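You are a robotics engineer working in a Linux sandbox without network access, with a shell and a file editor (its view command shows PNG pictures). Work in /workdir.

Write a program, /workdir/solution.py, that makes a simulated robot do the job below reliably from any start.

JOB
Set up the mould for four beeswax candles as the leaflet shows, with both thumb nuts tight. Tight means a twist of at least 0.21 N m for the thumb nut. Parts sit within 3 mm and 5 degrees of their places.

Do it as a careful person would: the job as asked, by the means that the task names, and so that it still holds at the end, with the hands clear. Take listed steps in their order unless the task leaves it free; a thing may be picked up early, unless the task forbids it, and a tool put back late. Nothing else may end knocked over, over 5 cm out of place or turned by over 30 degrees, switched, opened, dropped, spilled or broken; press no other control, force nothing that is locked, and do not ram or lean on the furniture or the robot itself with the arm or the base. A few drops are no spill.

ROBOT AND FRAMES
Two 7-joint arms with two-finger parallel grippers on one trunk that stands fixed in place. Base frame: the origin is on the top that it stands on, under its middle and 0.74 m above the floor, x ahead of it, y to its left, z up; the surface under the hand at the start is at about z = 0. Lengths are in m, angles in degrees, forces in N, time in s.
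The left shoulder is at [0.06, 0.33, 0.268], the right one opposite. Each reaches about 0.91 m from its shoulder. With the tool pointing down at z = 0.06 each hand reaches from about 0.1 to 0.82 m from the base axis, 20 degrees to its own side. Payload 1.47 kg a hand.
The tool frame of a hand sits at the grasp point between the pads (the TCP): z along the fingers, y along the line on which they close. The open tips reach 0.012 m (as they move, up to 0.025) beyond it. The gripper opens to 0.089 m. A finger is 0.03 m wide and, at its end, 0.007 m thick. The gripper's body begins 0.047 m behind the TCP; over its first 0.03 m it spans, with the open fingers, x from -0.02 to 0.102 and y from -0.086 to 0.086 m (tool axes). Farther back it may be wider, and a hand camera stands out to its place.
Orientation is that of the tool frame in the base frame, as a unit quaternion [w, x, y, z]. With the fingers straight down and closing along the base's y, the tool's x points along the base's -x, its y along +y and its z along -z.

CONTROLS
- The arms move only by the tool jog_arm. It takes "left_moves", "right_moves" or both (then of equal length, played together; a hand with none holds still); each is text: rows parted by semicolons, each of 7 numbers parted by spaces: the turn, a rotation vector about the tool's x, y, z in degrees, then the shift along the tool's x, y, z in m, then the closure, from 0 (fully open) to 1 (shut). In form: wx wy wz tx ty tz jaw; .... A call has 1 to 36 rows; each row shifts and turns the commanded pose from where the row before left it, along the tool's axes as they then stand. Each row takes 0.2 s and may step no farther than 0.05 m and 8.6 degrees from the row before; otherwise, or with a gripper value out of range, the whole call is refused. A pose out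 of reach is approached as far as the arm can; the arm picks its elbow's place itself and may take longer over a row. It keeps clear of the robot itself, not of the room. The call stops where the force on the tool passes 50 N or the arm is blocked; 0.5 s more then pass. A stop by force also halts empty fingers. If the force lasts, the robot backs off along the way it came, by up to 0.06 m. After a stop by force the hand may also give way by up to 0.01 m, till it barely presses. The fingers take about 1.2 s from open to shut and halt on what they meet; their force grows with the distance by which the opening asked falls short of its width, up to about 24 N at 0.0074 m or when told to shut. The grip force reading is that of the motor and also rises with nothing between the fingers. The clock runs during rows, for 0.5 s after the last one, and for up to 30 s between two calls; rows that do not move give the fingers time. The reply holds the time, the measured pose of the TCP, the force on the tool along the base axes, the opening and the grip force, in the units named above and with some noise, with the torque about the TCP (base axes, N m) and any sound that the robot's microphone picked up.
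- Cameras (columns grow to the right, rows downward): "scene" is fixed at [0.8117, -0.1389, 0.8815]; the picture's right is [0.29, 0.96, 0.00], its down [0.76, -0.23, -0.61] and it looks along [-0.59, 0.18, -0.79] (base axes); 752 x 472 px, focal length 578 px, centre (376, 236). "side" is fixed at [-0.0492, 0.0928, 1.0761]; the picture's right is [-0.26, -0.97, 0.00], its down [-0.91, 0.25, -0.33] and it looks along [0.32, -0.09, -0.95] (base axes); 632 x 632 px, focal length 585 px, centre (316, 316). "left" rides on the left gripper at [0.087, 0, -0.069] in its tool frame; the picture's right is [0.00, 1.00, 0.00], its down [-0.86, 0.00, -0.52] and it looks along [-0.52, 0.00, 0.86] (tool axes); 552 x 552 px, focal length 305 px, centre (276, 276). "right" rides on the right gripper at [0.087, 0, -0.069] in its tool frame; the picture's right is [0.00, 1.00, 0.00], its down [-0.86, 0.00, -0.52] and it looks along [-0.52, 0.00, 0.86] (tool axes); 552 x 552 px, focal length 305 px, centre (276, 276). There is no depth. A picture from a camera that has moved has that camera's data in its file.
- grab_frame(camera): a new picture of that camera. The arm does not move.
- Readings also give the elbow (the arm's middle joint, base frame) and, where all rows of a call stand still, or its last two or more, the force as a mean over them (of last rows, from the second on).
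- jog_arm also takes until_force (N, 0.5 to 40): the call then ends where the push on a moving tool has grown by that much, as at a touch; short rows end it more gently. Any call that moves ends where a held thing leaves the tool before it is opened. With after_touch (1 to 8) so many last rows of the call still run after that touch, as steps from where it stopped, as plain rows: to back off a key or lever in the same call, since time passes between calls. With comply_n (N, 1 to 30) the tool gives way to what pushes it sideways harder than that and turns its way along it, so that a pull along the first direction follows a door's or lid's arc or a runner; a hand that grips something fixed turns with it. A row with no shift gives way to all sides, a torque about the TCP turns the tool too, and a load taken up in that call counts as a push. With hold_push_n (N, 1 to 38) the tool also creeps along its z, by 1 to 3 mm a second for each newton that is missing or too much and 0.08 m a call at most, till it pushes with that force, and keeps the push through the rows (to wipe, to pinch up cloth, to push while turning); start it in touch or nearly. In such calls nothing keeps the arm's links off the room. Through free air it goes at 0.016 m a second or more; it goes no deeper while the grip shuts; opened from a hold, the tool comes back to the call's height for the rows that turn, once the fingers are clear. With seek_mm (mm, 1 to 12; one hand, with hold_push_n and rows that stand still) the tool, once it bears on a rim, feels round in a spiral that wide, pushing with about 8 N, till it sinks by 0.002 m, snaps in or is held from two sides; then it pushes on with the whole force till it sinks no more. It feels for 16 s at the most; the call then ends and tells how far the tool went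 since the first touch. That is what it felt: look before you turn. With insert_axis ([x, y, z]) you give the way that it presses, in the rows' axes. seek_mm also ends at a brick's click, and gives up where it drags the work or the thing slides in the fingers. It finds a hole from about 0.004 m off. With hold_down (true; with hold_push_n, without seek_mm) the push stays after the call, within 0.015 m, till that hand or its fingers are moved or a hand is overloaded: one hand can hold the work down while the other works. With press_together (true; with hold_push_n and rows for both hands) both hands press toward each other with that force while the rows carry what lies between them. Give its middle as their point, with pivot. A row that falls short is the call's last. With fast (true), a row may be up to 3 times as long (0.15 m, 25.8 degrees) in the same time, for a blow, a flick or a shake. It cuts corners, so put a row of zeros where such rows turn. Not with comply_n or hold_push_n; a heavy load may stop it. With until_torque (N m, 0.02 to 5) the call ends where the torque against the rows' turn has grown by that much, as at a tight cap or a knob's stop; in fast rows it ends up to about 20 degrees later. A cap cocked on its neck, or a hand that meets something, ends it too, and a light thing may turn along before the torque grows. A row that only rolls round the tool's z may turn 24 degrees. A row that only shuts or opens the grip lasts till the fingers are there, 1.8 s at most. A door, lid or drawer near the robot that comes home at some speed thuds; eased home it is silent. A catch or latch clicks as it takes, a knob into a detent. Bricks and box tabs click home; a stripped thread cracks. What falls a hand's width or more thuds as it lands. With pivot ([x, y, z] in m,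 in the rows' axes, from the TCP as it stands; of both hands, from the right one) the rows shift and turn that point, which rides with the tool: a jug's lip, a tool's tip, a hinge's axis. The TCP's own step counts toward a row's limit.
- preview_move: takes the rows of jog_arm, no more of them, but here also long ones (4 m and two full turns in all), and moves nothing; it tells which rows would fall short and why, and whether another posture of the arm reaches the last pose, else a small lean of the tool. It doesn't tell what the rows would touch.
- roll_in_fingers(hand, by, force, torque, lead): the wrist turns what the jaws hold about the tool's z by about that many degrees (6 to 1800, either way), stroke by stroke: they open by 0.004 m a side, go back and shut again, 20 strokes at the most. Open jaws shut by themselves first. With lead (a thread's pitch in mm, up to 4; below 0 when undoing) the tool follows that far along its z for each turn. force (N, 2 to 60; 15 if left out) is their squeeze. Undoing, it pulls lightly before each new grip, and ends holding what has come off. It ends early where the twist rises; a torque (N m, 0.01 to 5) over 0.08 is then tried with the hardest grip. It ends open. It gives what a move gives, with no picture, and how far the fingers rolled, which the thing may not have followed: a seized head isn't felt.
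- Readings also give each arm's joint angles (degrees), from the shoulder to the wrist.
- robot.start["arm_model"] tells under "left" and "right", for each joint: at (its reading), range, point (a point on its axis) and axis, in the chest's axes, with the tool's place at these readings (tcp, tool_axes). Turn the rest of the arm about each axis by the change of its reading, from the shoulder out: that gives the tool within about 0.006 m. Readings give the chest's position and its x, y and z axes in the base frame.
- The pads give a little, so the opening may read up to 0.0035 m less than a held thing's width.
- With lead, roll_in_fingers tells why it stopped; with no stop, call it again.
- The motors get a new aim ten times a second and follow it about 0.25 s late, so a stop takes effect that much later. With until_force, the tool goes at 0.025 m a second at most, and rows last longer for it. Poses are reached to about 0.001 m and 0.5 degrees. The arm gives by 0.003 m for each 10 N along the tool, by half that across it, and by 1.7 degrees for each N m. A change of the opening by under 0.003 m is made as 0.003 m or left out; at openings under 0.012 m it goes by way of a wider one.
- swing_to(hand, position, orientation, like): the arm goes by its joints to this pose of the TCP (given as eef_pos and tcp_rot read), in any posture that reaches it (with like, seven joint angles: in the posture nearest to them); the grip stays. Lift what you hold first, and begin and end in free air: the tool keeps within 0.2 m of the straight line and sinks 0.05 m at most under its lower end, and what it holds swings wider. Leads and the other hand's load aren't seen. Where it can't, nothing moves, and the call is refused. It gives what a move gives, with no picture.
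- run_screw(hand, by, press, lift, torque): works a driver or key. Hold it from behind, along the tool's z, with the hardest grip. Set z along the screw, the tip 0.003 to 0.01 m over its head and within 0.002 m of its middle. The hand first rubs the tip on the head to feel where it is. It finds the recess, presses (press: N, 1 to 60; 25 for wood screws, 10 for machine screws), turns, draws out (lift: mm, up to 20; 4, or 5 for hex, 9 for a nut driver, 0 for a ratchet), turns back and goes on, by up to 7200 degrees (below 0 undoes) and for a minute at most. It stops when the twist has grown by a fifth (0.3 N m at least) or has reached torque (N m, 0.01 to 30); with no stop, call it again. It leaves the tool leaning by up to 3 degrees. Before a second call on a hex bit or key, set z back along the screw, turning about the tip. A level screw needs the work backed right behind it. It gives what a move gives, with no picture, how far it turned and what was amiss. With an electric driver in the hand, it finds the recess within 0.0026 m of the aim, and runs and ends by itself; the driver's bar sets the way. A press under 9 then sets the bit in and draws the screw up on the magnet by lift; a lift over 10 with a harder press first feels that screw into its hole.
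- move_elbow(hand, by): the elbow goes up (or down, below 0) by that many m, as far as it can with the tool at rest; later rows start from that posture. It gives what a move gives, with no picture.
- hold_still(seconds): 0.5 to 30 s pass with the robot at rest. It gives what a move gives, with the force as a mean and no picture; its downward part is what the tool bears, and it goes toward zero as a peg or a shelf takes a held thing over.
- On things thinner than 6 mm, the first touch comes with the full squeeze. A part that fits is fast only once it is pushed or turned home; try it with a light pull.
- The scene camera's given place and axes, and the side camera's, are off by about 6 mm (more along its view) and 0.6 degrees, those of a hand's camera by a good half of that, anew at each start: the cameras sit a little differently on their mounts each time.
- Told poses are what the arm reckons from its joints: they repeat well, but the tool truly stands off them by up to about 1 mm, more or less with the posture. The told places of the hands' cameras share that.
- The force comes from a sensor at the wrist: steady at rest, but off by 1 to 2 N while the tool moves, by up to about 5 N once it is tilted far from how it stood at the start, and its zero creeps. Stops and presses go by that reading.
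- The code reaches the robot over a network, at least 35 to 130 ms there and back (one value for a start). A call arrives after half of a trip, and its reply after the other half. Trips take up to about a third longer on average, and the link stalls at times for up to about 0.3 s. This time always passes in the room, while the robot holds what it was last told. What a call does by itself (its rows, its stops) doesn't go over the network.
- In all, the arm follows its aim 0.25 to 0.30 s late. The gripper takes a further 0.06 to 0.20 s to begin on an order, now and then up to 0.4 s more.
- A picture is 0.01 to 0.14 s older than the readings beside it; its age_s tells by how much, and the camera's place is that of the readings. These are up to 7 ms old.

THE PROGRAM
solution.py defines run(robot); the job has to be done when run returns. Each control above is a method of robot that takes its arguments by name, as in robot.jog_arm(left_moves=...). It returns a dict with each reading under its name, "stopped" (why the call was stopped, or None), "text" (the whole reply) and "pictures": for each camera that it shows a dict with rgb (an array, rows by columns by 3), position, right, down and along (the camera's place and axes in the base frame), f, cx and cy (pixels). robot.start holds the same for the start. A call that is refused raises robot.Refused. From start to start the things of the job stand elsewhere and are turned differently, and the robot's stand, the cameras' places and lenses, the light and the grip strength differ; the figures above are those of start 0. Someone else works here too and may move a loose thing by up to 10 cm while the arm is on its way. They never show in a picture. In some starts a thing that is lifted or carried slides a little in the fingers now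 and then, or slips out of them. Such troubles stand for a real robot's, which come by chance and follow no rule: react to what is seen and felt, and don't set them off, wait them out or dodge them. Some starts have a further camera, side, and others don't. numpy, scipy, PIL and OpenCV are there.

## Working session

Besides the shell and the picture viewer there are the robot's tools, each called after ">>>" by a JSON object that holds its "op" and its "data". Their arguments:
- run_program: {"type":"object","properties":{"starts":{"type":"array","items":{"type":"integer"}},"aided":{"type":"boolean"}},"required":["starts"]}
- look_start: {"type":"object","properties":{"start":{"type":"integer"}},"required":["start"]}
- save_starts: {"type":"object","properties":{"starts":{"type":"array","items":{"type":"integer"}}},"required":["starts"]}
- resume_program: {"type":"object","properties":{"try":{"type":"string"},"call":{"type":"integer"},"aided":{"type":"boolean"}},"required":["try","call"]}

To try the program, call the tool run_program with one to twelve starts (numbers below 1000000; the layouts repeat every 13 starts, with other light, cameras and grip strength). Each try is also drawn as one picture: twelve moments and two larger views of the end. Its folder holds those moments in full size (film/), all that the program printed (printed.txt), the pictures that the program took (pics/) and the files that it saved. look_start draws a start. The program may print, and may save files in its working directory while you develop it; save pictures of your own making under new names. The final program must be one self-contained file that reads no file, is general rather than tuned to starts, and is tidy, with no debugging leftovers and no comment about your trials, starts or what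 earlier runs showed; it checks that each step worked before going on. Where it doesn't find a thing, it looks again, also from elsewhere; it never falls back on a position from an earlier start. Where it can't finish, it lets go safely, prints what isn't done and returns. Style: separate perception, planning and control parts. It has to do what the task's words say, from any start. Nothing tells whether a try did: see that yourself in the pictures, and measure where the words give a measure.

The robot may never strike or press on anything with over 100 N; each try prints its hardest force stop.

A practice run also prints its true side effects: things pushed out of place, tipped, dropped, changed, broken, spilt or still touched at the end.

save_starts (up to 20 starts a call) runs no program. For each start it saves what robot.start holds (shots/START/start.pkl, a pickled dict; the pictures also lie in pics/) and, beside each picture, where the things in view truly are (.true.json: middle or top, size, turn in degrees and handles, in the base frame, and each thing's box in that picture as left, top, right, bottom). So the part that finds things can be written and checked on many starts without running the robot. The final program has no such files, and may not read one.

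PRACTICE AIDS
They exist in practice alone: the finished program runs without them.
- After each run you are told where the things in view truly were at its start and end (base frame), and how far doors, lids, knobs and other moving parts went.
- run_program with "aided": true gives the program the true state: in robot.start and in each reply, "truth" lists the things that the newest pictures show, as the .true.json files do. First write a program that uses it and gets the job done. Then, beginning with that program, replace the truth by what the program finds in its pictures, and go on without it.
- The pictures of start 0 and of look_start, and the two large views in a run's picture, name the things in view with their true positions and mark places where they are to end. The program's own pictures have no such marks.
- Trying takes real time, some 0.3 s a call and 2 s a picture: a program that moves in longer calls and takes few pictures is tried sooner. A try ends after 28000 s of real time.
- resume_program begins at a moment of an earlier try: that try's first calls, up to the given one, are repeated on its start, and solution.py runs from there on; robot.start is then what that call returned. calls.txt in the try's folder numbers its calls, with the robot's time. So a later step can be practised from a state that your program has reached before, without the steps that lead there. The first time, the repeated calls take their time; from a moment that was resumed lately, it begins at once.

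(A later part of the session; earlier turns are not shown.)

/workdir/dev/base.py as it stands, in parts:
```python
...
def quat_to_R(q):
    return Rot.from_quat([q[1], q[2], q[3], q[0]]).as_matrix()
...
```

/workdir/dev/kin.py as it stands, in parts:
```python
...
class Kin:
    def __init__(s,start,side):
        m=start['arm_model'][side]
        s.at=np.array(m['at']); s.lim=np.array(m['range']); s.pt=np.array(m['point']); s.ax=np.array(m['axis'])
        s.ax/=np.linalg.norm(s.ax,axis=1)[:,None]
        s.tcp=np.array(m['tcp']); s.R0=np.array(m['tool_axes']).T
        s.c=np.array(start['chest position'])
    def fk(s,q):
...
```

View /workdir/v/a.png

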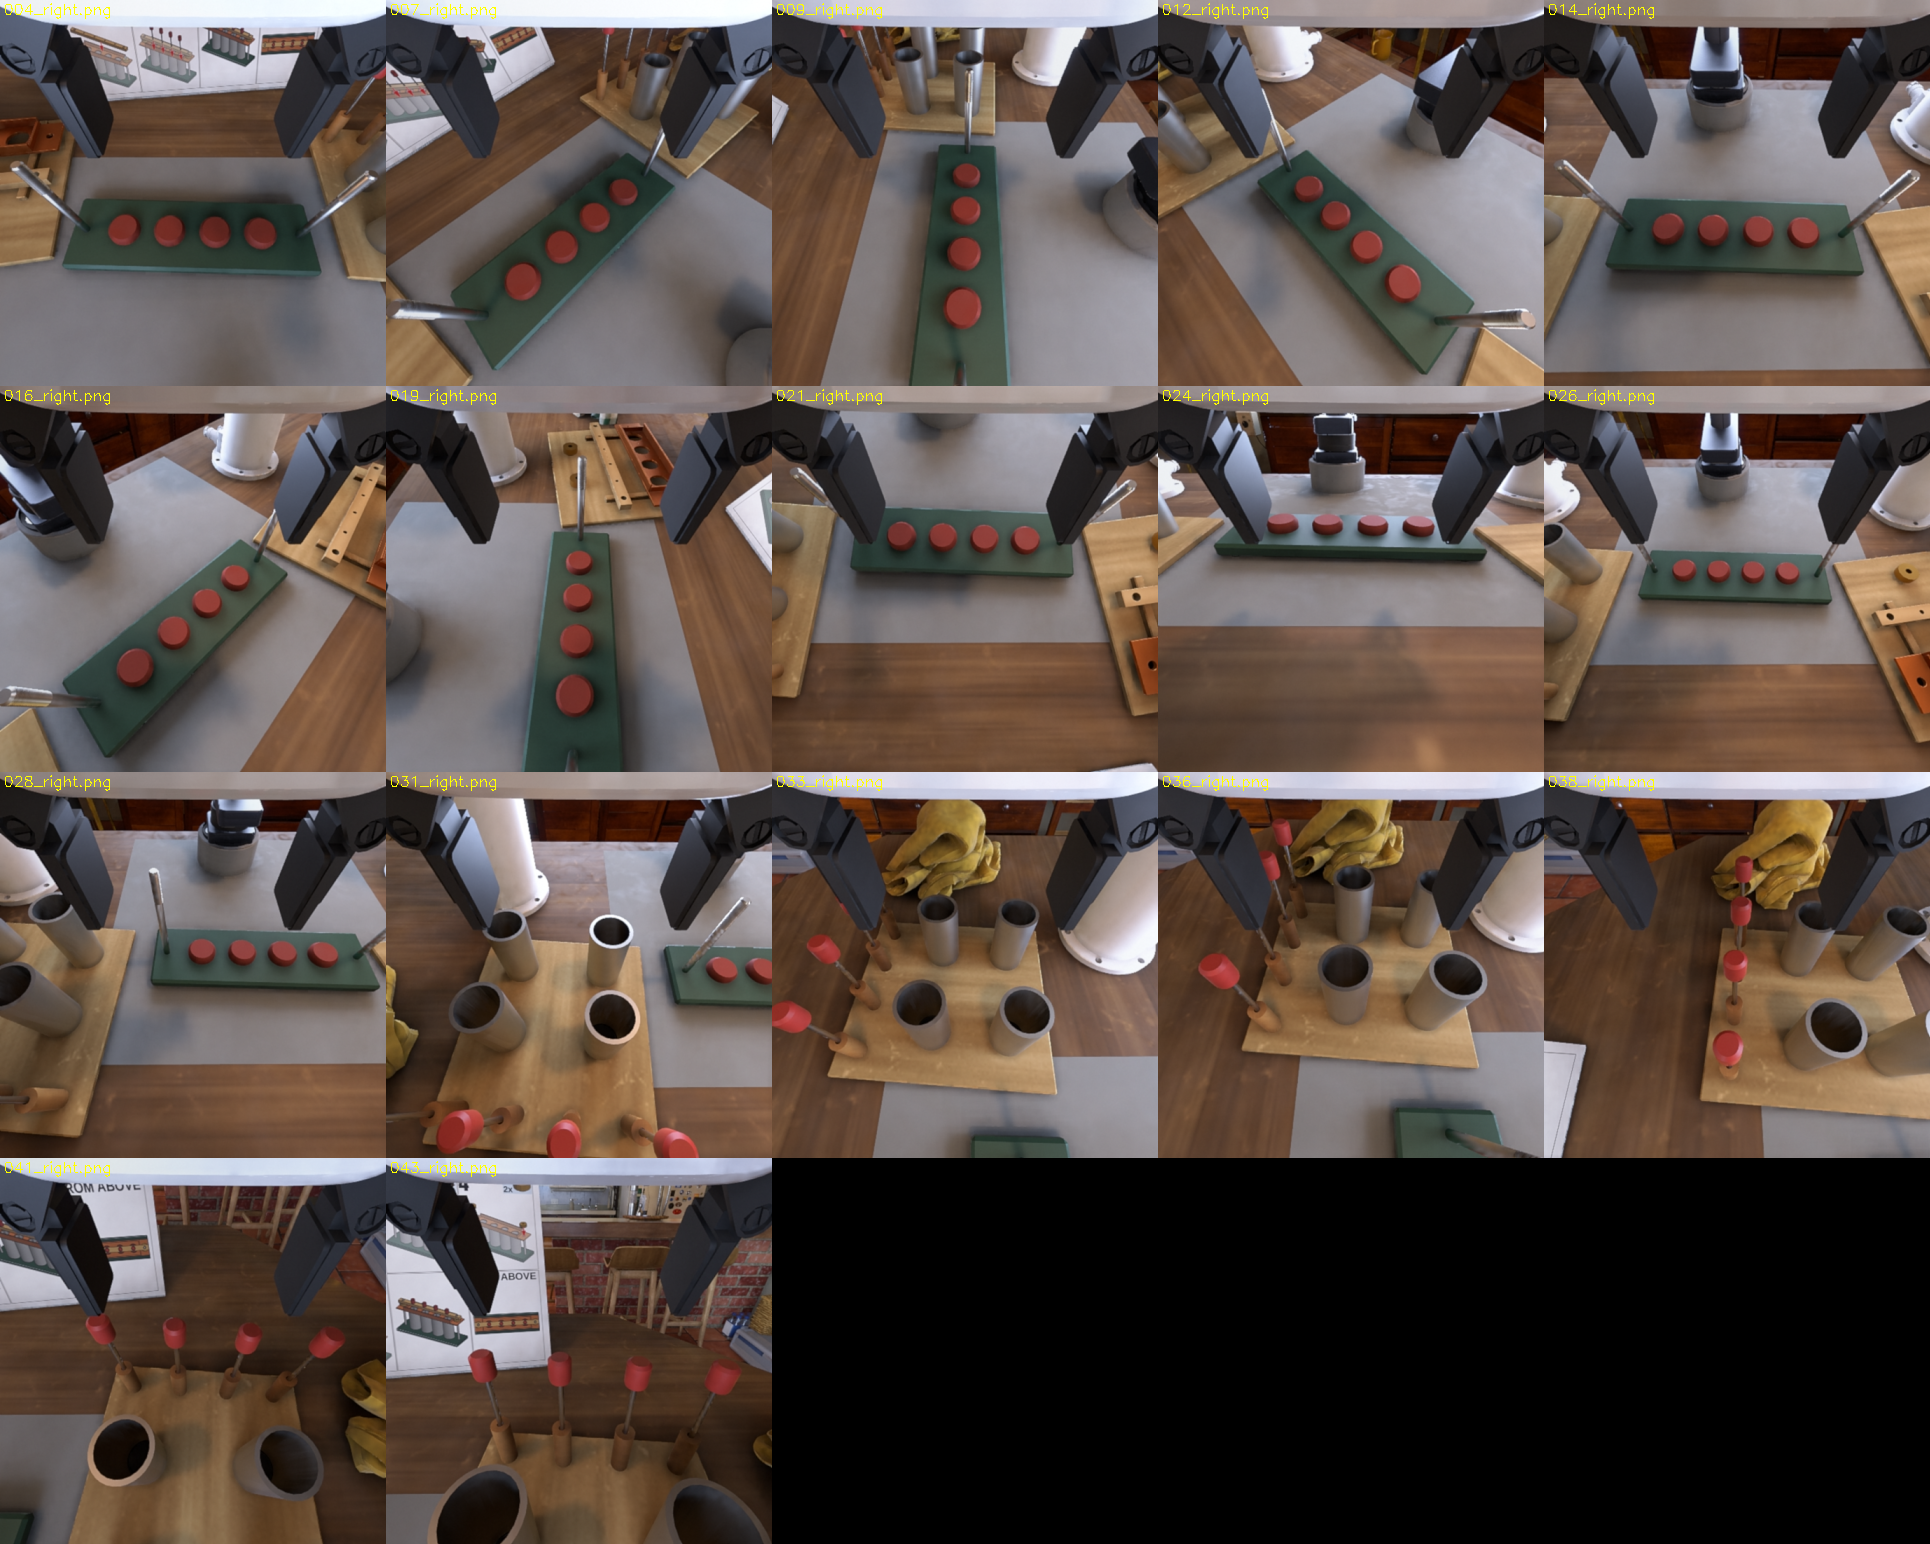

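View /workdir/v/b.png

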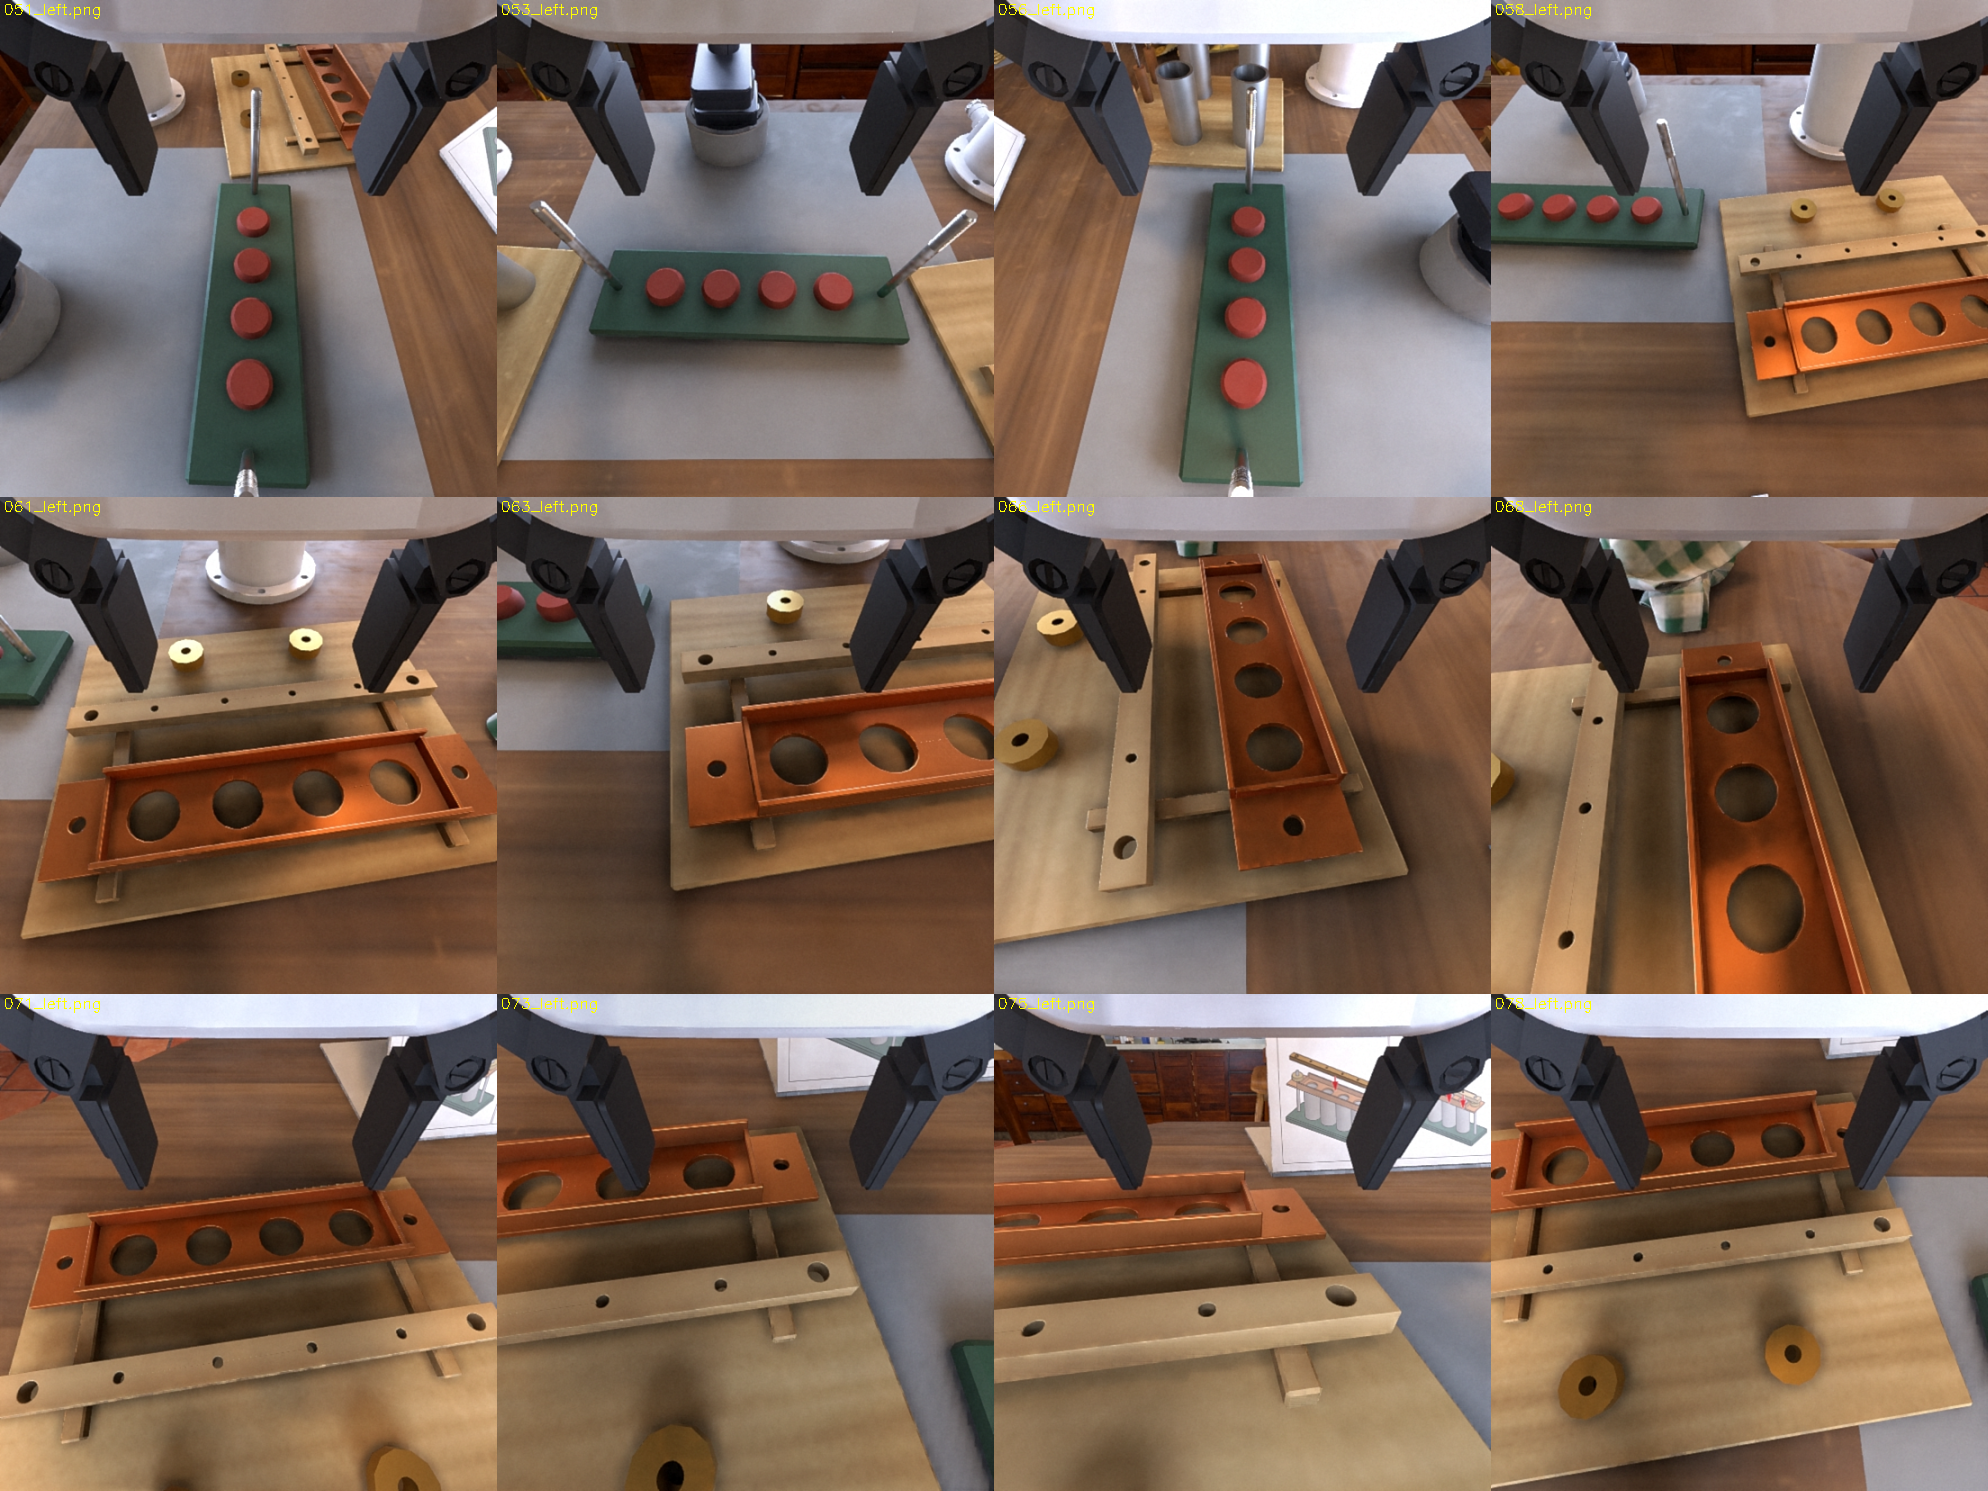

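```bash
cd /workdir; cat > dev/meas.py <<'EOF'
import numpy as np, cv2, pickle
from scipy.spatial.transform import Rotation as Rot
from scipy.optimize import least_squares
from scipy.ndimage import gaussian_filter1d
np.set_printoptions(precision=4,suppress=True,linewidth=200)
class V:
    def __init__(s,pic,side=None):
        s.rgb=pic['rgb']; s.img=s.rgb.astype(np.float32); s.side=side
        R=np.column_stack([pic['right'],pic['down'],pic['along']]); u,_,vt=np.linalg.svd(R); s.R0=u@vt
        s.c0=np.array(pic['position'],float); s.f=pic['f']; s.pp=np.array([pic['cx'],pic['cy']])-0.5
    def pose(s,m): return s.R0@Rot.from_rotvec(m[:3]).as_matrix(), s.c0+s.R0@m[3:6]
    def proj(s,P,m):
        R,c=s.pose(m); Q=(P-c)@R
        return Q[:,:2]/np.maximum(Q[:,2:],1e-3)*s.f+s.pp
    def back(s,uv,z,m):
        R,c=s.pose(m); d=R@np.r_[(np.array(uv)-s.pp)/s.f,1]
        return c+d*(z-c[2])/d[2]
def ring(c,r,n=40):
    a=np.arange(n)*2*np.pi/n
    return np.c_[c[0]+r*np.cos(a),c[1]+r*np.sin(a),np.full(n,c[2])]
def line(a,b,n=20):
    t=((np.arange(n)+0.5)/n)[:,None]; return np.array(a)*(1-t)+np.array(b)*t
def place(P,x,y,yaw,z=0):
    c,s=np.cos(yaw),np.sin(yaw)
    return np.c_[x+c*P[:,0]-s*P[:,1],y+s*P[:,0]+c*P[:,1],P[:,2]+z]
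def select(kind,uv):
    if kind=='hull':
        idx=cv2.convexHull((uv*16).astype(np.float32),returnPoints=False)[:,0]
        q=uv[idx]; a=np.roll(q,-1,0)-q; b=q-np.roll(q,1,0)
        a/=np.linalg.norm(a,axis=1)[:,None]+1e-9; b/=np.linalg.norm(b,axis=1)[:,None]+1e-9
        t=a+b
    elif kind=='ring':
        idx=np.arange(len(uv)); t=np.roll(uv,-1,0)-np.roll(uv,1,0)
    else:
        idx=np.arange(len(uv)); t=np.gradient(uv,axis=0)
    t/=np.linalg.norm(t,axis=1)[:,None]+1e-9
    n=np.c_[t[:,1],-t[:,0]]
    if kind!='line' and np.sum(n*(uv[idx]-uv[idx].mean(0)))<0: n=-n
    return idx,n
def edges(v,uv,n,k,col=None):
    s=np.arange(-k-2,k+2.01,0.25); t=np.c_[-n[:,1],n[:,0]]
    pr=0
    for o in (-0.8,0,0.8):
        X=(uv[:,None]+s[None,:,None]*n[:,None]+o*t[:,None]).astype(np.float32)
        pr=pr+cv2.remap(v.img,X[...,0],X[...,1],cv2.INTER_LINEAR,borderMode=cv2.BORDER_REPLICATE)/3
    g=gaussian_filter1d(pr,2.5,axis=1,order=1)*4
    g=np.linalg.norm(g,axis=2) if col is None else np.maximum(-(g@np.array(col,np.float32)),0)
    w=g*np.exp(-0.5*(s/(k*0.9))**2); pk=np.zeros_like(g,bool); pk[:,1:-1]=(g[:,1:-1]>=g[:,:-2])&(g[:,1:-1]>g[:,2:]); w[~pk]=0; w[:,np.abs(s)>k]=0
    j=np.clip(w.argmax(1),1,len(s)-2); i=np.arange(len(uv))
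    a,b,c=g[i,j-1],g[i,j],g[i,j+1]
    off=s[j]+0.25*np.clip(0.5*(a-c)/np.minimum(a-2*b+c,-1e-6),-1,1)
    ok=(w[i,j]>0)&(b>3)&(uv>4).all(1)&(uv[:,0]<547)&(uv[:,1]<495)
    return off,ok
FM=np.zeros((552,552),np.uint8)
for poly in ([(0,552),(0,440),(50,425),(125,318),(150,318),(170,370),(135,490),(140,552)],):
    p=np.array(poly); cv2.fillPoly(FM,[p],1); p[:,0]=552-p[:,0]; cv2.fillPoly(FM,[p],1)
def fit(model,par,free,views,ks=(8,5,3,2,2),mask=FM,verbose=True):
    """model(par,view)->[(kind,P,col)], par dict"""
    par={k:np.array(v,float) for k,v in par.items()}
    def unpack(x):
        p=dict(par); i=0
        for k in free:
            n=par[k].size; p[k]=x[i:i+n].reshape(par[k].shape); i+=n
        return p
    x=np.concatenate([par[k].ravel() for k in free])
    for k in ks:
        p=unpack(x); obs=[]
        for v in views:
            cs=model(p,v); m=p[v.side]; I=[];N=[];E=[];o=0
            for kind,P,col in cs:
                uv=v.proj(P,m); 
                if np.abs(uv).max()<3000:
                    idx,n=select(kind,uv); q=uv[idx]
                    off,ok=edges(v,q,n,k,col)
                    qi=np.clip(q.astype(int),0,551); ok&=mask[qi[:,1],qi[:,0]]==0
                    I.append(idx[ok]+o);N.append(n[ok]);E.append((q+off[:,None]*n)[ok])
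                o+=len(P)
            obs.append((np.concatenate(I),np.concatenate(N),np.concatenate(E)))
        def res(x):
            p=unpack(x); out=[]
            for v,(I,N,E) in zip(views,obs):
                P=np.concatenate([c[1] for c in model(p,v)])[I]
                out.append(((v.proj(P,p[v.side])-E)*N).sum(1))
            return np.concatenate(out)
        r=least_squares(res,x,loss='cauchy',f_scale=0.15*k,x_scale=1e-3,diff_step=None,max_nfev=8)
        x=r.x
    p=unpack(x); rr=res(x)
    if verbose:
        print('n',len(rr),'med',np.median(np.abs(rr)))
        for k in free: print('  ',k,p[k]*1000)
    return p
def draw(model,p,views,out,sc=2,crop=None,cols=3):
    ims=[]
    for v in views:
        im=cv2.resize(v.rgb[...,::-1],None,fx=sc,fy=sc,interpolation=cv2.INTER_CUBIC); al=[]
        for kind,P,col in model(p,v):
            uv=v.proj(P,p[v.side])
            if np.abs(uv).max()>3000: continue
            idx,n=select(kind,uv); al.append(uv)
            for q in uv[idx]: cv2.circle(im,tuple(((q+0.5)*sc*4-2).astype(int)),3,(0,255,255),-1,cv2.LINE_AA,2)
        if crop:
            c=(np.clip(np.concatenate(al).mean(0),crop/2,552-crop/2)*sc).astype(int); h=int(crop*sc/2)
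            im=im[c[1]-h:c[1]+h,c[0]-h:c[0]+h]
        ims.append(im[::-1,::-1])
    while len(ims)%cols: ims.append(ims[0]*0)
    cv2.imwrite(out,np.vstack([np.hstack(ims[i:i+cols]) for i in range(0,len(ims),cols)]))
def load(run):
    log=pickle.load(open(f'runs/{run}/log.pkl','rb')); vs=[]
    for l in log:
        v=V(l['pic'],l['side']); v.tag=l['tag']; v.read=l['read']; vs.append(v)
    return vs
EOF
cat > dev/m1.py <<'EOF'
import sys; sys.path.insert(0,'dev')
from meas import *; from base import *
for s in range(4):
    st=pickle.load(open(f'shots/{s}/start.pkl','rb'))
    for h in ('left','right'):
        v=V(st['pictures'][h]); R=np.array(st['chest axes']).T@np.array(st['arm_model'][h]['tool_axes']).T
        print(s,h,(R.T@v.R0).T.ravel(),R.T@(v.c0-st[h+'_eef_pos']))
vs=load('004_start0')
fv=[v for v in vs if v.tag=='foot']
RED=(0.7,-0.7,0)
def foot(p,v):
    cs=[]
    for i in range(4):
        x=(i-1.5)*p['sp']
        P=np.vstack([ring((x,0,p['z0']),p['r0']),ring((x,0,p['z1']),p['r0']),ring((x,0,p['z2']),p['r1'])])
        cs.append(('hull',place(P,*p['pose']),RED))
    return cs
par=dict(pose=[0.219,0.024,np.radians(-92)],sp=0.045,z0=0.012,z1=0.018,z2=0.022,r0=0.016,r1=0.013,left=np.zeros(6),right=np.zeros(6))
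p=fit(foot,par,['pose','sp','left','right'],fv,ks=(12,8,5))
p=fit(foot,p,['pose','sp','left','right','z0','z1','z2','r0','r1'],fv,ks=(4,3,2,2))
pickle.dump(p,open('v/p1.pkl','wb'))
draw(foot,p,[fv[0],fv[2],fv[8],fv[-2]],'v/a.png',sc=3,crop=300,cols=2)
EOF
time python3 dev/m1.py
```

```text
0 left [-0.0016  1.     -0.0005 -0.8566 -0.0016 -0.516  -0.516  -0.0004  0.8566] [ 0.0869 -0.0006 -0.0695]
0 right [-0.0019  1.     -0.0005 -0.8565 -0.0019 -0.5162 -0.5162 -0.0006  0.8565] [ 0.087  -0.0001 -0.0691]
1 left [-0.0002  1.      0.0004 -0.8562  0.     -0.5166 -0.5166 -0.0004  0.8562] [ 0.0865 -0.0009 -0.0696]
1 right [-0.0004  1.      0.0004 -0.8561 -0.0001 -0.5167 -0.5167 -0.0005  0.8561] [ 0.0863 -0.0004 -0.0686]
2 left [ 0.0004  1.     -0.0002 -0.8553  0.0002 -0.5181 -0.5181  0.0004  0.8553] [ 0.0871  0.0008 -0.0697]
2 right [ 0.0002  1.     -0.0004 -0.8554 -0.     -0.518  -0.518   0.0005  0.8554] [ 0.0868 -0.0002 -0.0692]
3 left [-0.001   1.      0.     -0.8557 -0.0008 -0.5175 -0.5175 -0.0005  0.8557] [ 0.086   0.0003 -0.0696]
3 right [-0.0008  1.      0.0001 -0.8556 -0.0006 -0.5176 -0.5176 -0.0005  0.8556] [ 0.0864  0.0002 -0.069 ]
n 2351 med 0.31844422569866604
   pose [  218.4448    23.448  -1601.8848]
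   sp 47.53470387417139
   left [ 1.5032 -3.8529 -3.9232  4.2332 -4.2822  0.5648]
   right [-8.765  -8.004  -0.786   1.41   -0.9013  6.9356]
n 2354 med 0.19460955695546361
   pose [  218.4377    23.4869 -1603.5323]
   sp 48.10988645264275
   left [ 2.9294  0.0551 -2.1285  3.2838 -1.5082 -5.4274]
   right [ 0.0267 -9.5594  0.0471  1.7228  3.4582  1.1357]
   z0 16.059781991162126
   z1 21.39520663692031
   z2 25.435616910752856
   r0 16.449525152429157
   r1 13.64825509395396
real	0m5.481s
user	0m8.270s
sys	0m0.420s
```

View /workdir/v/a.png

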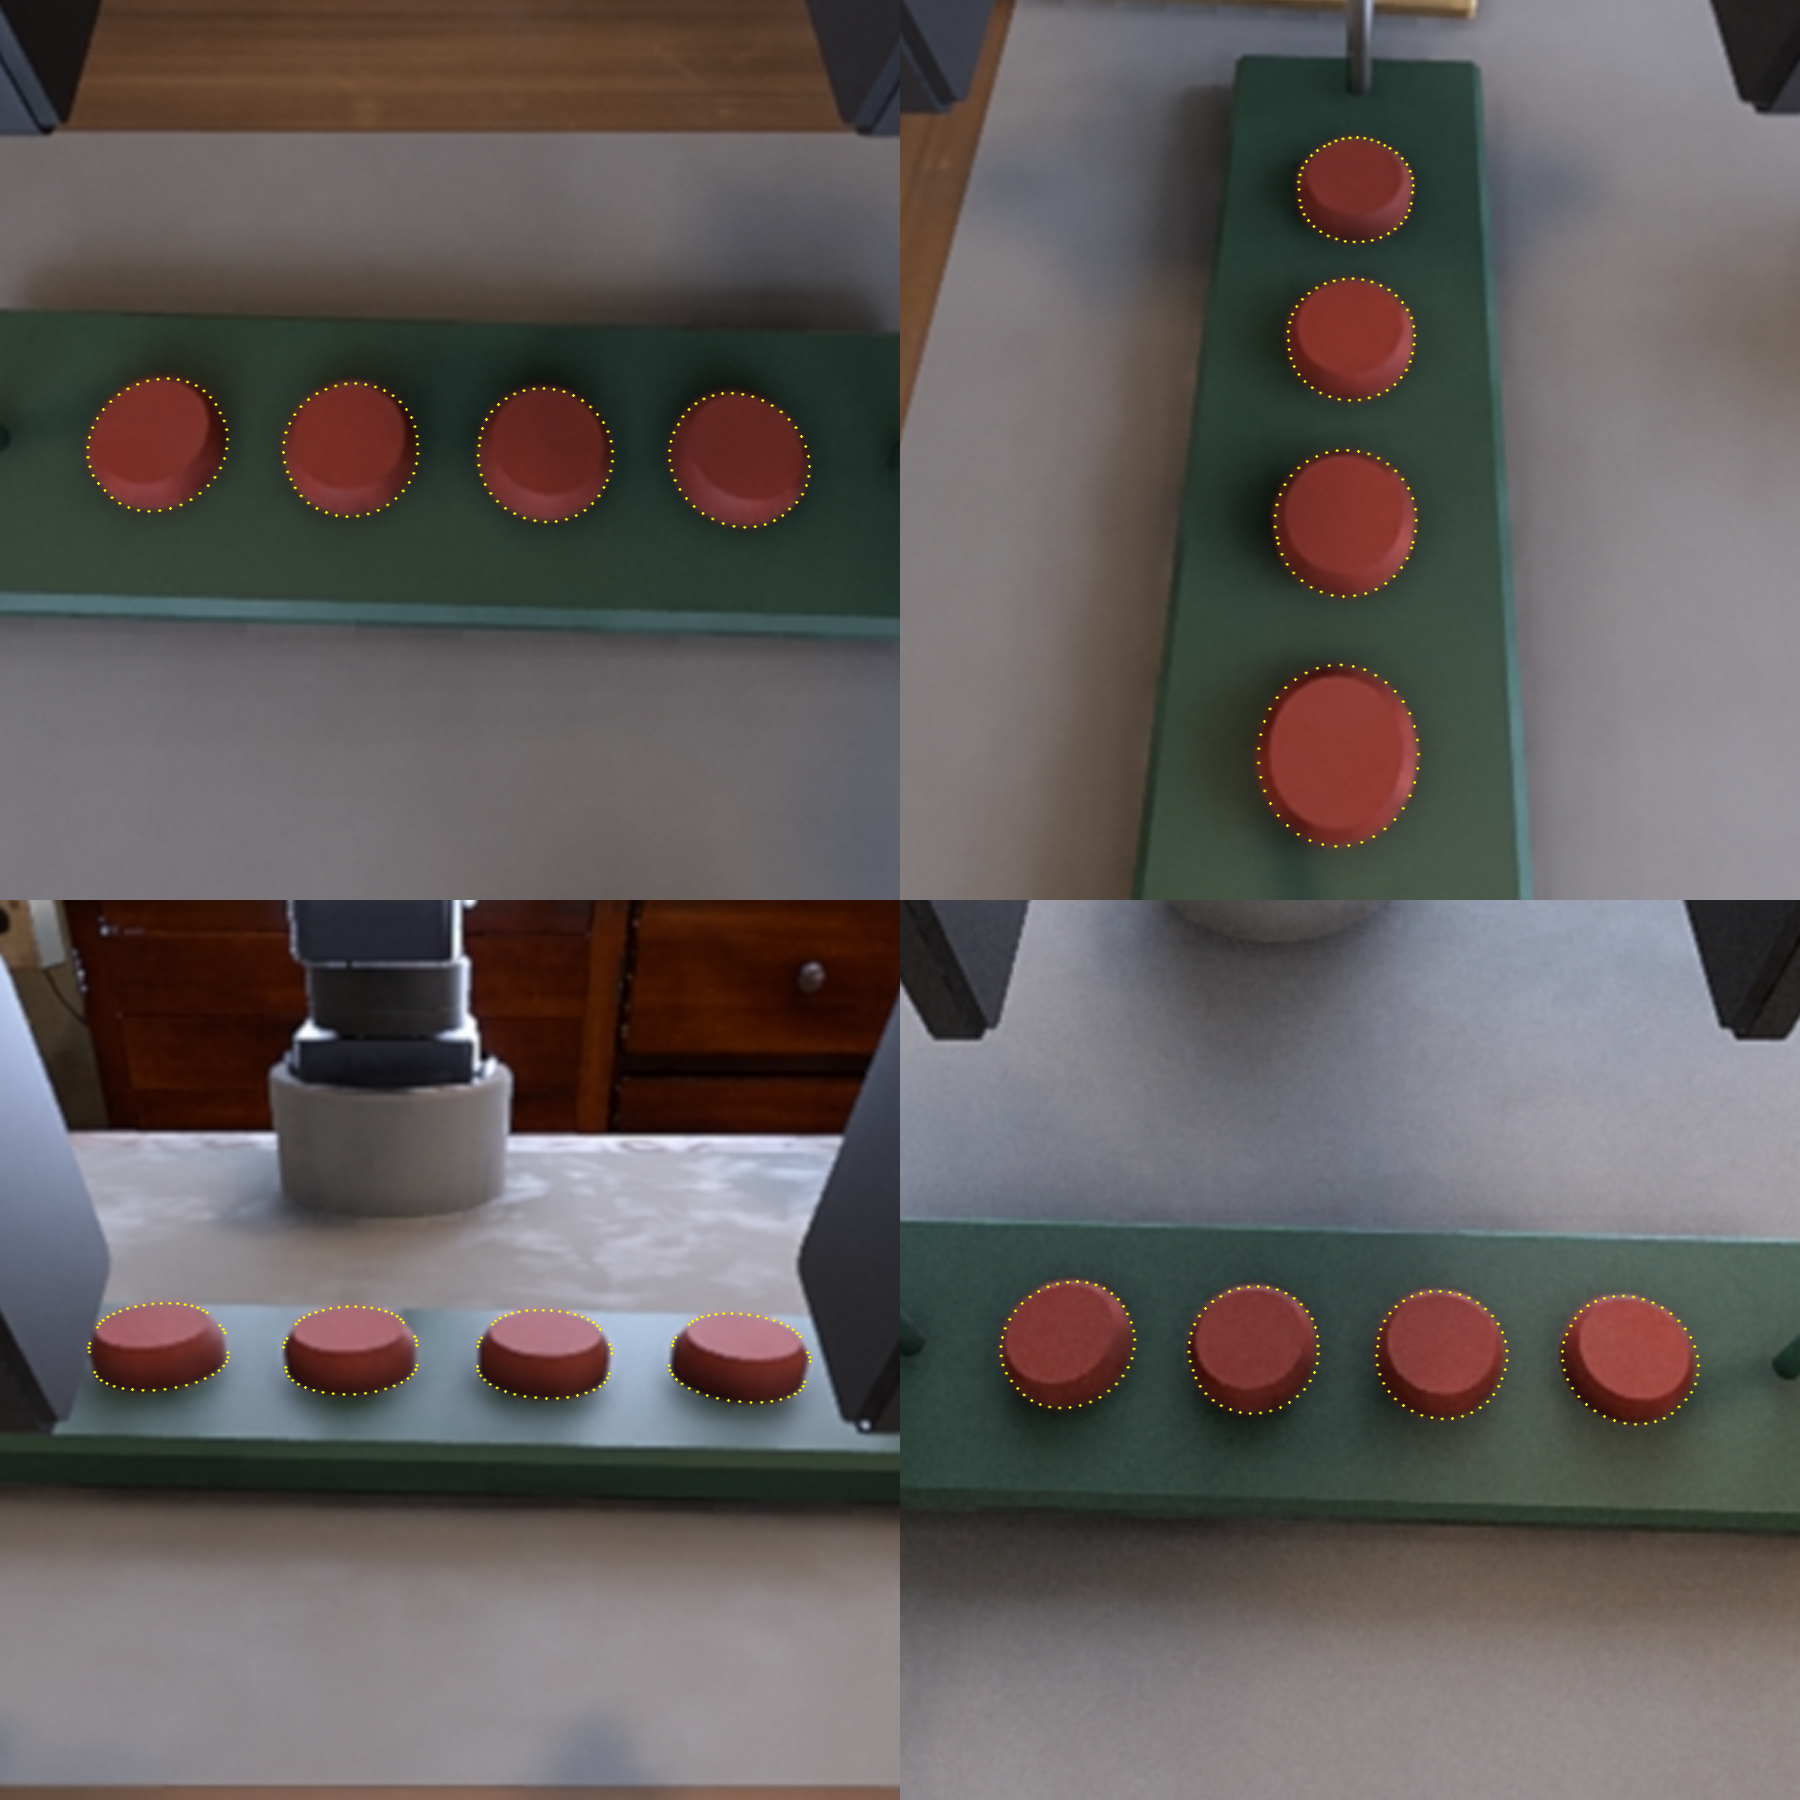

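```bash
cd /workdir; cat > dev/m2.py <<'EOF'
import sys; sys.path.insert(0,'dev')
from meas import *; from base import *
vs=load('004_start0')
M0=np.array([[0,1,0],[-0.8560,0,-0.5170],[-0.5170,0,0.8560]]).T
for v in vs:
    h=v.side; R=quat_to_R(v.read[h+'_tcp_rot']); p=np.array(v.read[h+'_eef_pos'])
    R2=v.R0@M0.T
    print(h,v.tag,(R.T@(v.c0-p))*1000,(R2.T@(v.c0-p))*1000,np.degrees(Rot.from_matrix(R.T@R2).as_rotvec()))
EOF
python3 dev/m2.py; cat runs/004_start0/pics/004_right.json
```

```text
right foot [ 86.5998  -0.1732 -69.1   ] [ 86.6871  -0.2497 -68.9924] [-0.0128  0.0717  0.0608]
right foot [ 86.7638  -0.2922 -69.    ] [ 86.8532  -0.5345 -68.8883] [0.0525 0.0741 0.1182]
right foot [ 86.4025   0.047  -69.0222] [ 86.4208  -0.2112 -69.0012] [0.0827 0.0144 0.1051]
right foot [ 86.4048   0.0181 -68.7935] [ 86.3701  -0.1887 -68.8391] [ 0.0946 -0.0297  0.0619]
right foot [ 86.5624   0.0249 -68.8739] [ 86.497   -0.0465 -68.9583] [-0.0331 -0.0553  0.0735]
right foot [ 86.742   -0.0474 -68.9941] [ 86.6782   0.0049 -69.0765] [-0.0181 -0.0539 -0.0202]
right foot [ 86.9081  -0.146  -69.0689] [ 86.9319  -0.0864 -69.0412] [-0.1528  0.019   0.0821]
right foot [ 86.2684  -0.0318 -69.0216] [ 86.2379  -0.0327 -69.0618] [-0.0605 -0.0261  0.049 ]
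right foot [ 86.6794   0.2841 -69.0778] [ 86.6711   0.1611 -69.0908] [ 0.0054 -0.008   0.077 ]
right foot [ 86.6757   0.1    -68.7538] [ 86.4817  -0.025  -69.0001] [ 0.0017 -0.1624  0.0814]
right stud [ 86.4384   0.     -69.1273] [ 86.3586  -0.1169 -69.2291] [ 0.0037 -0.0669  0.0746]
right tubes [ 86.5376  -0.1    -68.7271] [ 86.4564  -0.2488 -68.8311] [ 0.0434 -0.0684  0.064 ]
right tubes [ 86.6025  -0.0975 -69.0225] [ 86.6603  -0.429  -68.9508] [0.0763 0.0477 0.1585]
right tubes [ 86.4031  -0.1191 -68.6222] [ 86.4455  -0.3518 -68.5701] [0.1009 0.0348 0.0742]
right pins [ 86.3029  -0.0192 -68.8222] [ 86.361   -0.2272 -68.7512] [0.068  0.0476 0.0838]
right pins [ 86.962   -0.2365 -68.8745] [ 87.0755  -0.3329 -68.7328] [-0.0081  0.0939  0.0699]
right pins [ 87.0204  -0.2    -68.8601] [ 87.006   -0.4996 -68.8789] [ 0.0802 -0.0121  0.1338]
left foot [ 86.8988  -0.6738 -69.7   ] [ 86.9616  -0.7081 -69.6236] [-0.0186  0.0511  0.0375]
left foot [ 87.2008   0.2491 -69.1992] [ 87.0907   0.2256 -69.3401] [-0.1179 -0.0923  0.1091]
left foot [ 86.3636   0.493  -69.4717] [ 86.3074   0.3943 -69.5443] [ 0.0018 -0.0476  0.0641]
left foot [ 86.0036  -0.6    -69.5436] [ 86.0625  -0.861  -69.4701] [0.0485 0.0491 0.1347]
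left pan [ 86.4195   0.6856 -69.8454] [ 86.4159   0.4989 -69.8536] [ 0.0268 -0.0047  0.1021]
left pan [ 86.3591   0.6849 -69.672 ] [ 86.3288   0.3995 -69.7139] [ 0.0433 -0.027   0.1544]
left pan [ 86.2997   0.3114 -69.3997] [ 86.1478   0.1589 -69.5908] [ 0.0494 -0.1263  0.0616]
left pan [ 86.8984  -0.0016 -69.4772] [ 86.8916  -0.0084 -69.4879] [-0.1434 -0.0064  0.1192]
left pan [ 87.3984   0.0984 -69.4764] [ 87.4073   0.136  -69.4673] [-0.1438  0.0063  0.0896]
left pan [ 86.961   -0.961  -69.5761] [ 87.0343  -1.0605 -69.4852] [-0.0021  0.0605  0.0672]
left pan [ 87.061   -0.661  -69.5757] [ 87.1751  -0.738  -69.4342] [-0.0293  0.0939  0.074 ]
left pan [ 86.9658  -0.7011 -69.8165] [ 87.0096  -0.8418 -69.7626] [-0.0211  0.0363  0.1096]
left nut [ 86.6451  -0.2792 -69.586 ] [ 86.7733  -0.4997 -69.4271] [-0.0078  0.1056  0.152 ]
{"position": [0.1325, 0.0234, 0.2342], "right": [0.003, 1.0, 0.0002], "down": [0.8566, -0.0028, 0.5159], "along": [0.5159, -0.0014, -0.8566], "f": 305.0, "cx": 276.0, "cy": 276.0, "age_s": 0.043}
```

```bash
cd /workdir; cat > dev/m3.py <<'EOF'
import sys; sys.path.insert(0,'dev')
from meas import *; from base import *
M0=np.array([[0,1,0],[-0.8560,0,-0.5170],[-0.5170,0,0.8560]]).T
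RED=(0.7,-0.7,0)
def foot(p,v):
    cs=[]
    for i in range(4):
        x=(i-1.5)*p['sp']
        P=np.vstack([ring((x,0,0),p['r0']),ring((x,0,p['z1']),p['r0']),ring((x,0,p['z2']),p['r1'])])
        cs.append(('hull',place(P,*p['pose'],p['z0']),RED))
    return cs
for opt in 'AB':
  for side in ('right','left'):
    vs=load('004_start0')
    fv=[v for v in vs if v.tag in('foot','stud') and v.side==side]
    if opt=='B':
        for v in fv:
            v.c0=np.array(v.read[side+'_eef_pos'])+v.R0@M0.T@np.array([0.0867,0,-0.069])
    par=pickle.load(open('v/p1.pkl','rb')); par.update(sp=0.048,z1=0.0055,z2=0.0095,z0=0.016)
    print(opt,side)
    p=fit(foot,par,['pose',side,'r0','r1']+(['z0','z1','z2'] if side=='right' else []),fv,ks=(4,3,2,2))
    for v in fv:
        q=fit(foot,p,['pose'],[v],ks=(2,2),verbose=False); print('     ',(q['pose']-p['pose'])*1000)
    pickle.dump(p,open(f'v/p_{opt}_{side}.pkl','wb'))
EOF
python3 dev/m3.py
```

```text
A right
n 1855 med 0.15695474312337024
   pose [  218.5309    23.5762 -1604.4012]
   right [-0.5186 -9.7701  0.9691  1.7351  3.2826  1.5278]
   r0 16.375641523125523
   r1 13.92839437741575
   z0 16.056188845472185
   z1 5.5079218688677765
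   z2 9.12250738109921
      [ 0.1861  0.0346 -0.806 ]
      [-0.1631  0.0197 -0.477 ]
      [ 0.1044  0.009  -0.9049]
      [-0.0407 -0.0174  0.0498]
      [-0.0198  0.0341  0.7256]
      [-0.111  -0.0291  1.0987]
      [ 0.0672 -0.1204  1.6481]
      [ 0.0594  0.0016 -0.4941]
      [ 0.2136 -0.1388  1.2262]
      [-0.0124  0.0087 -1.4684]
      [-0.0536  0.0888 -0.6441]
A left
n 676 med 0.15180978719101768
   pose [  218.1412    23.1781 -1608.4295]
   left [ 3.54   -6.7225  1.6525  4.774  -1.4271 -5.4545]
   r0 16.441435853463148
   r1 13.77149670440411
      [ 0.03    0.0767 -0.0245]
      [0.0272 0.0266 0.162 ]
      [ 0.1283 -0.1214  0.7747]
      [-0.2534 -0.0016 -3.2632]
B right
n 1854 med 0.15508036275410408
   pose [  218.7041    23.7158 -1603.4051]
   right [ -1.2822 -10.503   -0.2717   1.7568   3.426    1.0426]
   r0 16.378904054478266
   r1 13.903585659656676
   z0 16.564925102776648
   z1 5.625683209712182
   z2 9.103326675980487
      [ 0.0417 -0.0698 -0.7521]
      [ 0.0576 -0.0395 -0.4578]
      [-0.0516  0.1105 -1.3071]
      [-0.0481  0.0295 -0.204 ]
      [-0.038   0.0552  0.7276]
      [-0.1216 -0.0325  1.2038]
      [ 0.0109 -0.0013  1.5328]
      [ 0.0775 -0.0593 -0.0768]
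      [ 0.276  -0.0205  3.3869]
      [-0.0844  0.0365 -1.1237]
      [ 0.0499 -0.0059  0.0221]
B left
n 676 med 0.1297780926239655
   pose [  218.5477    23.7836 -1739.5664]
   left [  4.7024 -70.8597 114.8674  15.4634   0.2791  -5.1864]
   r0 16.451084361662677
   r1 13.777972721214855
      [-0.0182  0.0551 -0.0381]
      [ 0.0319 -0.0098  1.1772]
      [ 0.0139 -0.0161  0.434 ]
      [-0.0836 -0.0452 -2.1519]
```

```bash
cd /workdir; cat >> dev/meas.py <<'EOF'
M0=np.array([[0,1,0],[-0.8560,0,-0.5170],[-0.5170,0,0.8560]]).T
def loadB(run):
    vs=load(run)
    for v in vs: v.c0=np.array(v.read[v.side+'_eef_pos'])+v.R0@M0.T@np.array([0.0867,0,-0.069])
    return vs
RED=(0.7,-0.7,0)
def plugs(p,v):
    cs=[]
    for i in range(4):
        x=(i-1.5)*0.048
        P=np.vstack([ring((x,0,0),0.0164),ring((x,0,0.0056),0.0164),ring((x,0,0.0091),0.0138)])
        cs.append(('hull',place(P,*p['pose'],p['z0']),RED))
    return cs
EOF
cat > dev/m4.py <<'EOF'
import sys; sys.path.insert(0,'dev')
from meas import *; from base import *
vs=loadB('004_start0')
par=pickle.load(open('v/p_B_right.pkl','rb')); par['left']=pickle.load(open('v/p_A_left.pkl','rb'))['left']
DARK=(-0.58,-0.58,-0.58)
def pan(p,v):
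    cs=[]
    for i in range(4): cs.append(('ring',place(ring(((i-1.5)*0.048,0,p['pz']),p['pr']),*p['pan']),(-0.7,0.5,0.5)))
    for s in(-1,1): cs.append(('ring',place(ring((s*p['sx'],0,p['pz']),p['psr'],16),*p['pan']),None))
    for i in range(4): cs.append(('ring',place(ring(((i-1.5)*0.048,0,p['bz']),p['br'],12),*p['bar']),DARK))
    for s in(-1,1): cs.append(('ring',place(ring((s*p['sx'],0,p['bz']),p['bsr'],16),*p['bar']),DARK))
    for k in ('n1','n2'):
        cs.append(('ring',ring((*p[k],p['nz']),p['nr'],16),DARK))
        cs.append(('hull',np.vstack([ring((*p[k],p['nz']),p['nR'],32),ring((*p[k],p['nz']-0.014),p['nR'],32)]),None))
    return cs
def both(p,v): return plugs(p,v) if v.tag=='foot' else pan(p,v)
par.update(pan=[0.343,0.335,np.radians(-82)],bar=[0.272,0.324,np.radians(-82)],pz=0.019,pr=0.015,sx=0.113,psr=0.005,bz=0.026,br=0.003,bsr=0.0055,n1=[0.205,0.365],n2=[0.22,0.266],nz=0.022,nr=0.004,nR=0.014)
lv=[v for v in vs if v.side=='left']
p=fit(both,par,['pan','bar','sx','n1','n2'],lv,ks=(8,5))
p=fit(both,p,['pose','left','pan','bar','sx','n1','n2','pz','pr','psr','bz','br','bsr','nz','nr','nR'],lv,ks=(4,3,2,2))
pickle.dump(p,open('v/p2.pkl','wb'))
draw(both,p,[lv[6],lv[7],lv[10],lv[12]],'v/a.png',sc=1.7,cols=2)
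EOF
python3 dev/m4.py
```

```text
n 2924 med 0.8893342066590232
   pan [  343.2113   334.4488 -1428.0896]
   bar [  271.4804   324.632  -1427.465 ]
   sx 113.92771625375431
   n1 [205.6117 365.0438]
   n2 [219.5941 266.6978]
n 2824 med 0.26175357044933956
   pose [  218.5531    23.7168 -1602.4743]
   left [ 4.0006  1.4814 -2.0975  2.7505 -0.6334 -6.4949]
   pan [  343.1861   334.7248 -1425.888 ]
   bar [  271.5293   324.1532 -1425.1144]
   sx 114.10121829559914
   n1 [204.794  364.7292]
   n2 [219.3452 265.7669]
   pz 20.00154711777487
   pr 15.23332231854218
   psr 4.569916452096361
   bz 26.163120765081594
   br 2.544778874362652
   bsr 4.561596178687591
   nz 22.466510327982284
   nr 4.133868311912678
   nR 13.6573037571729
```

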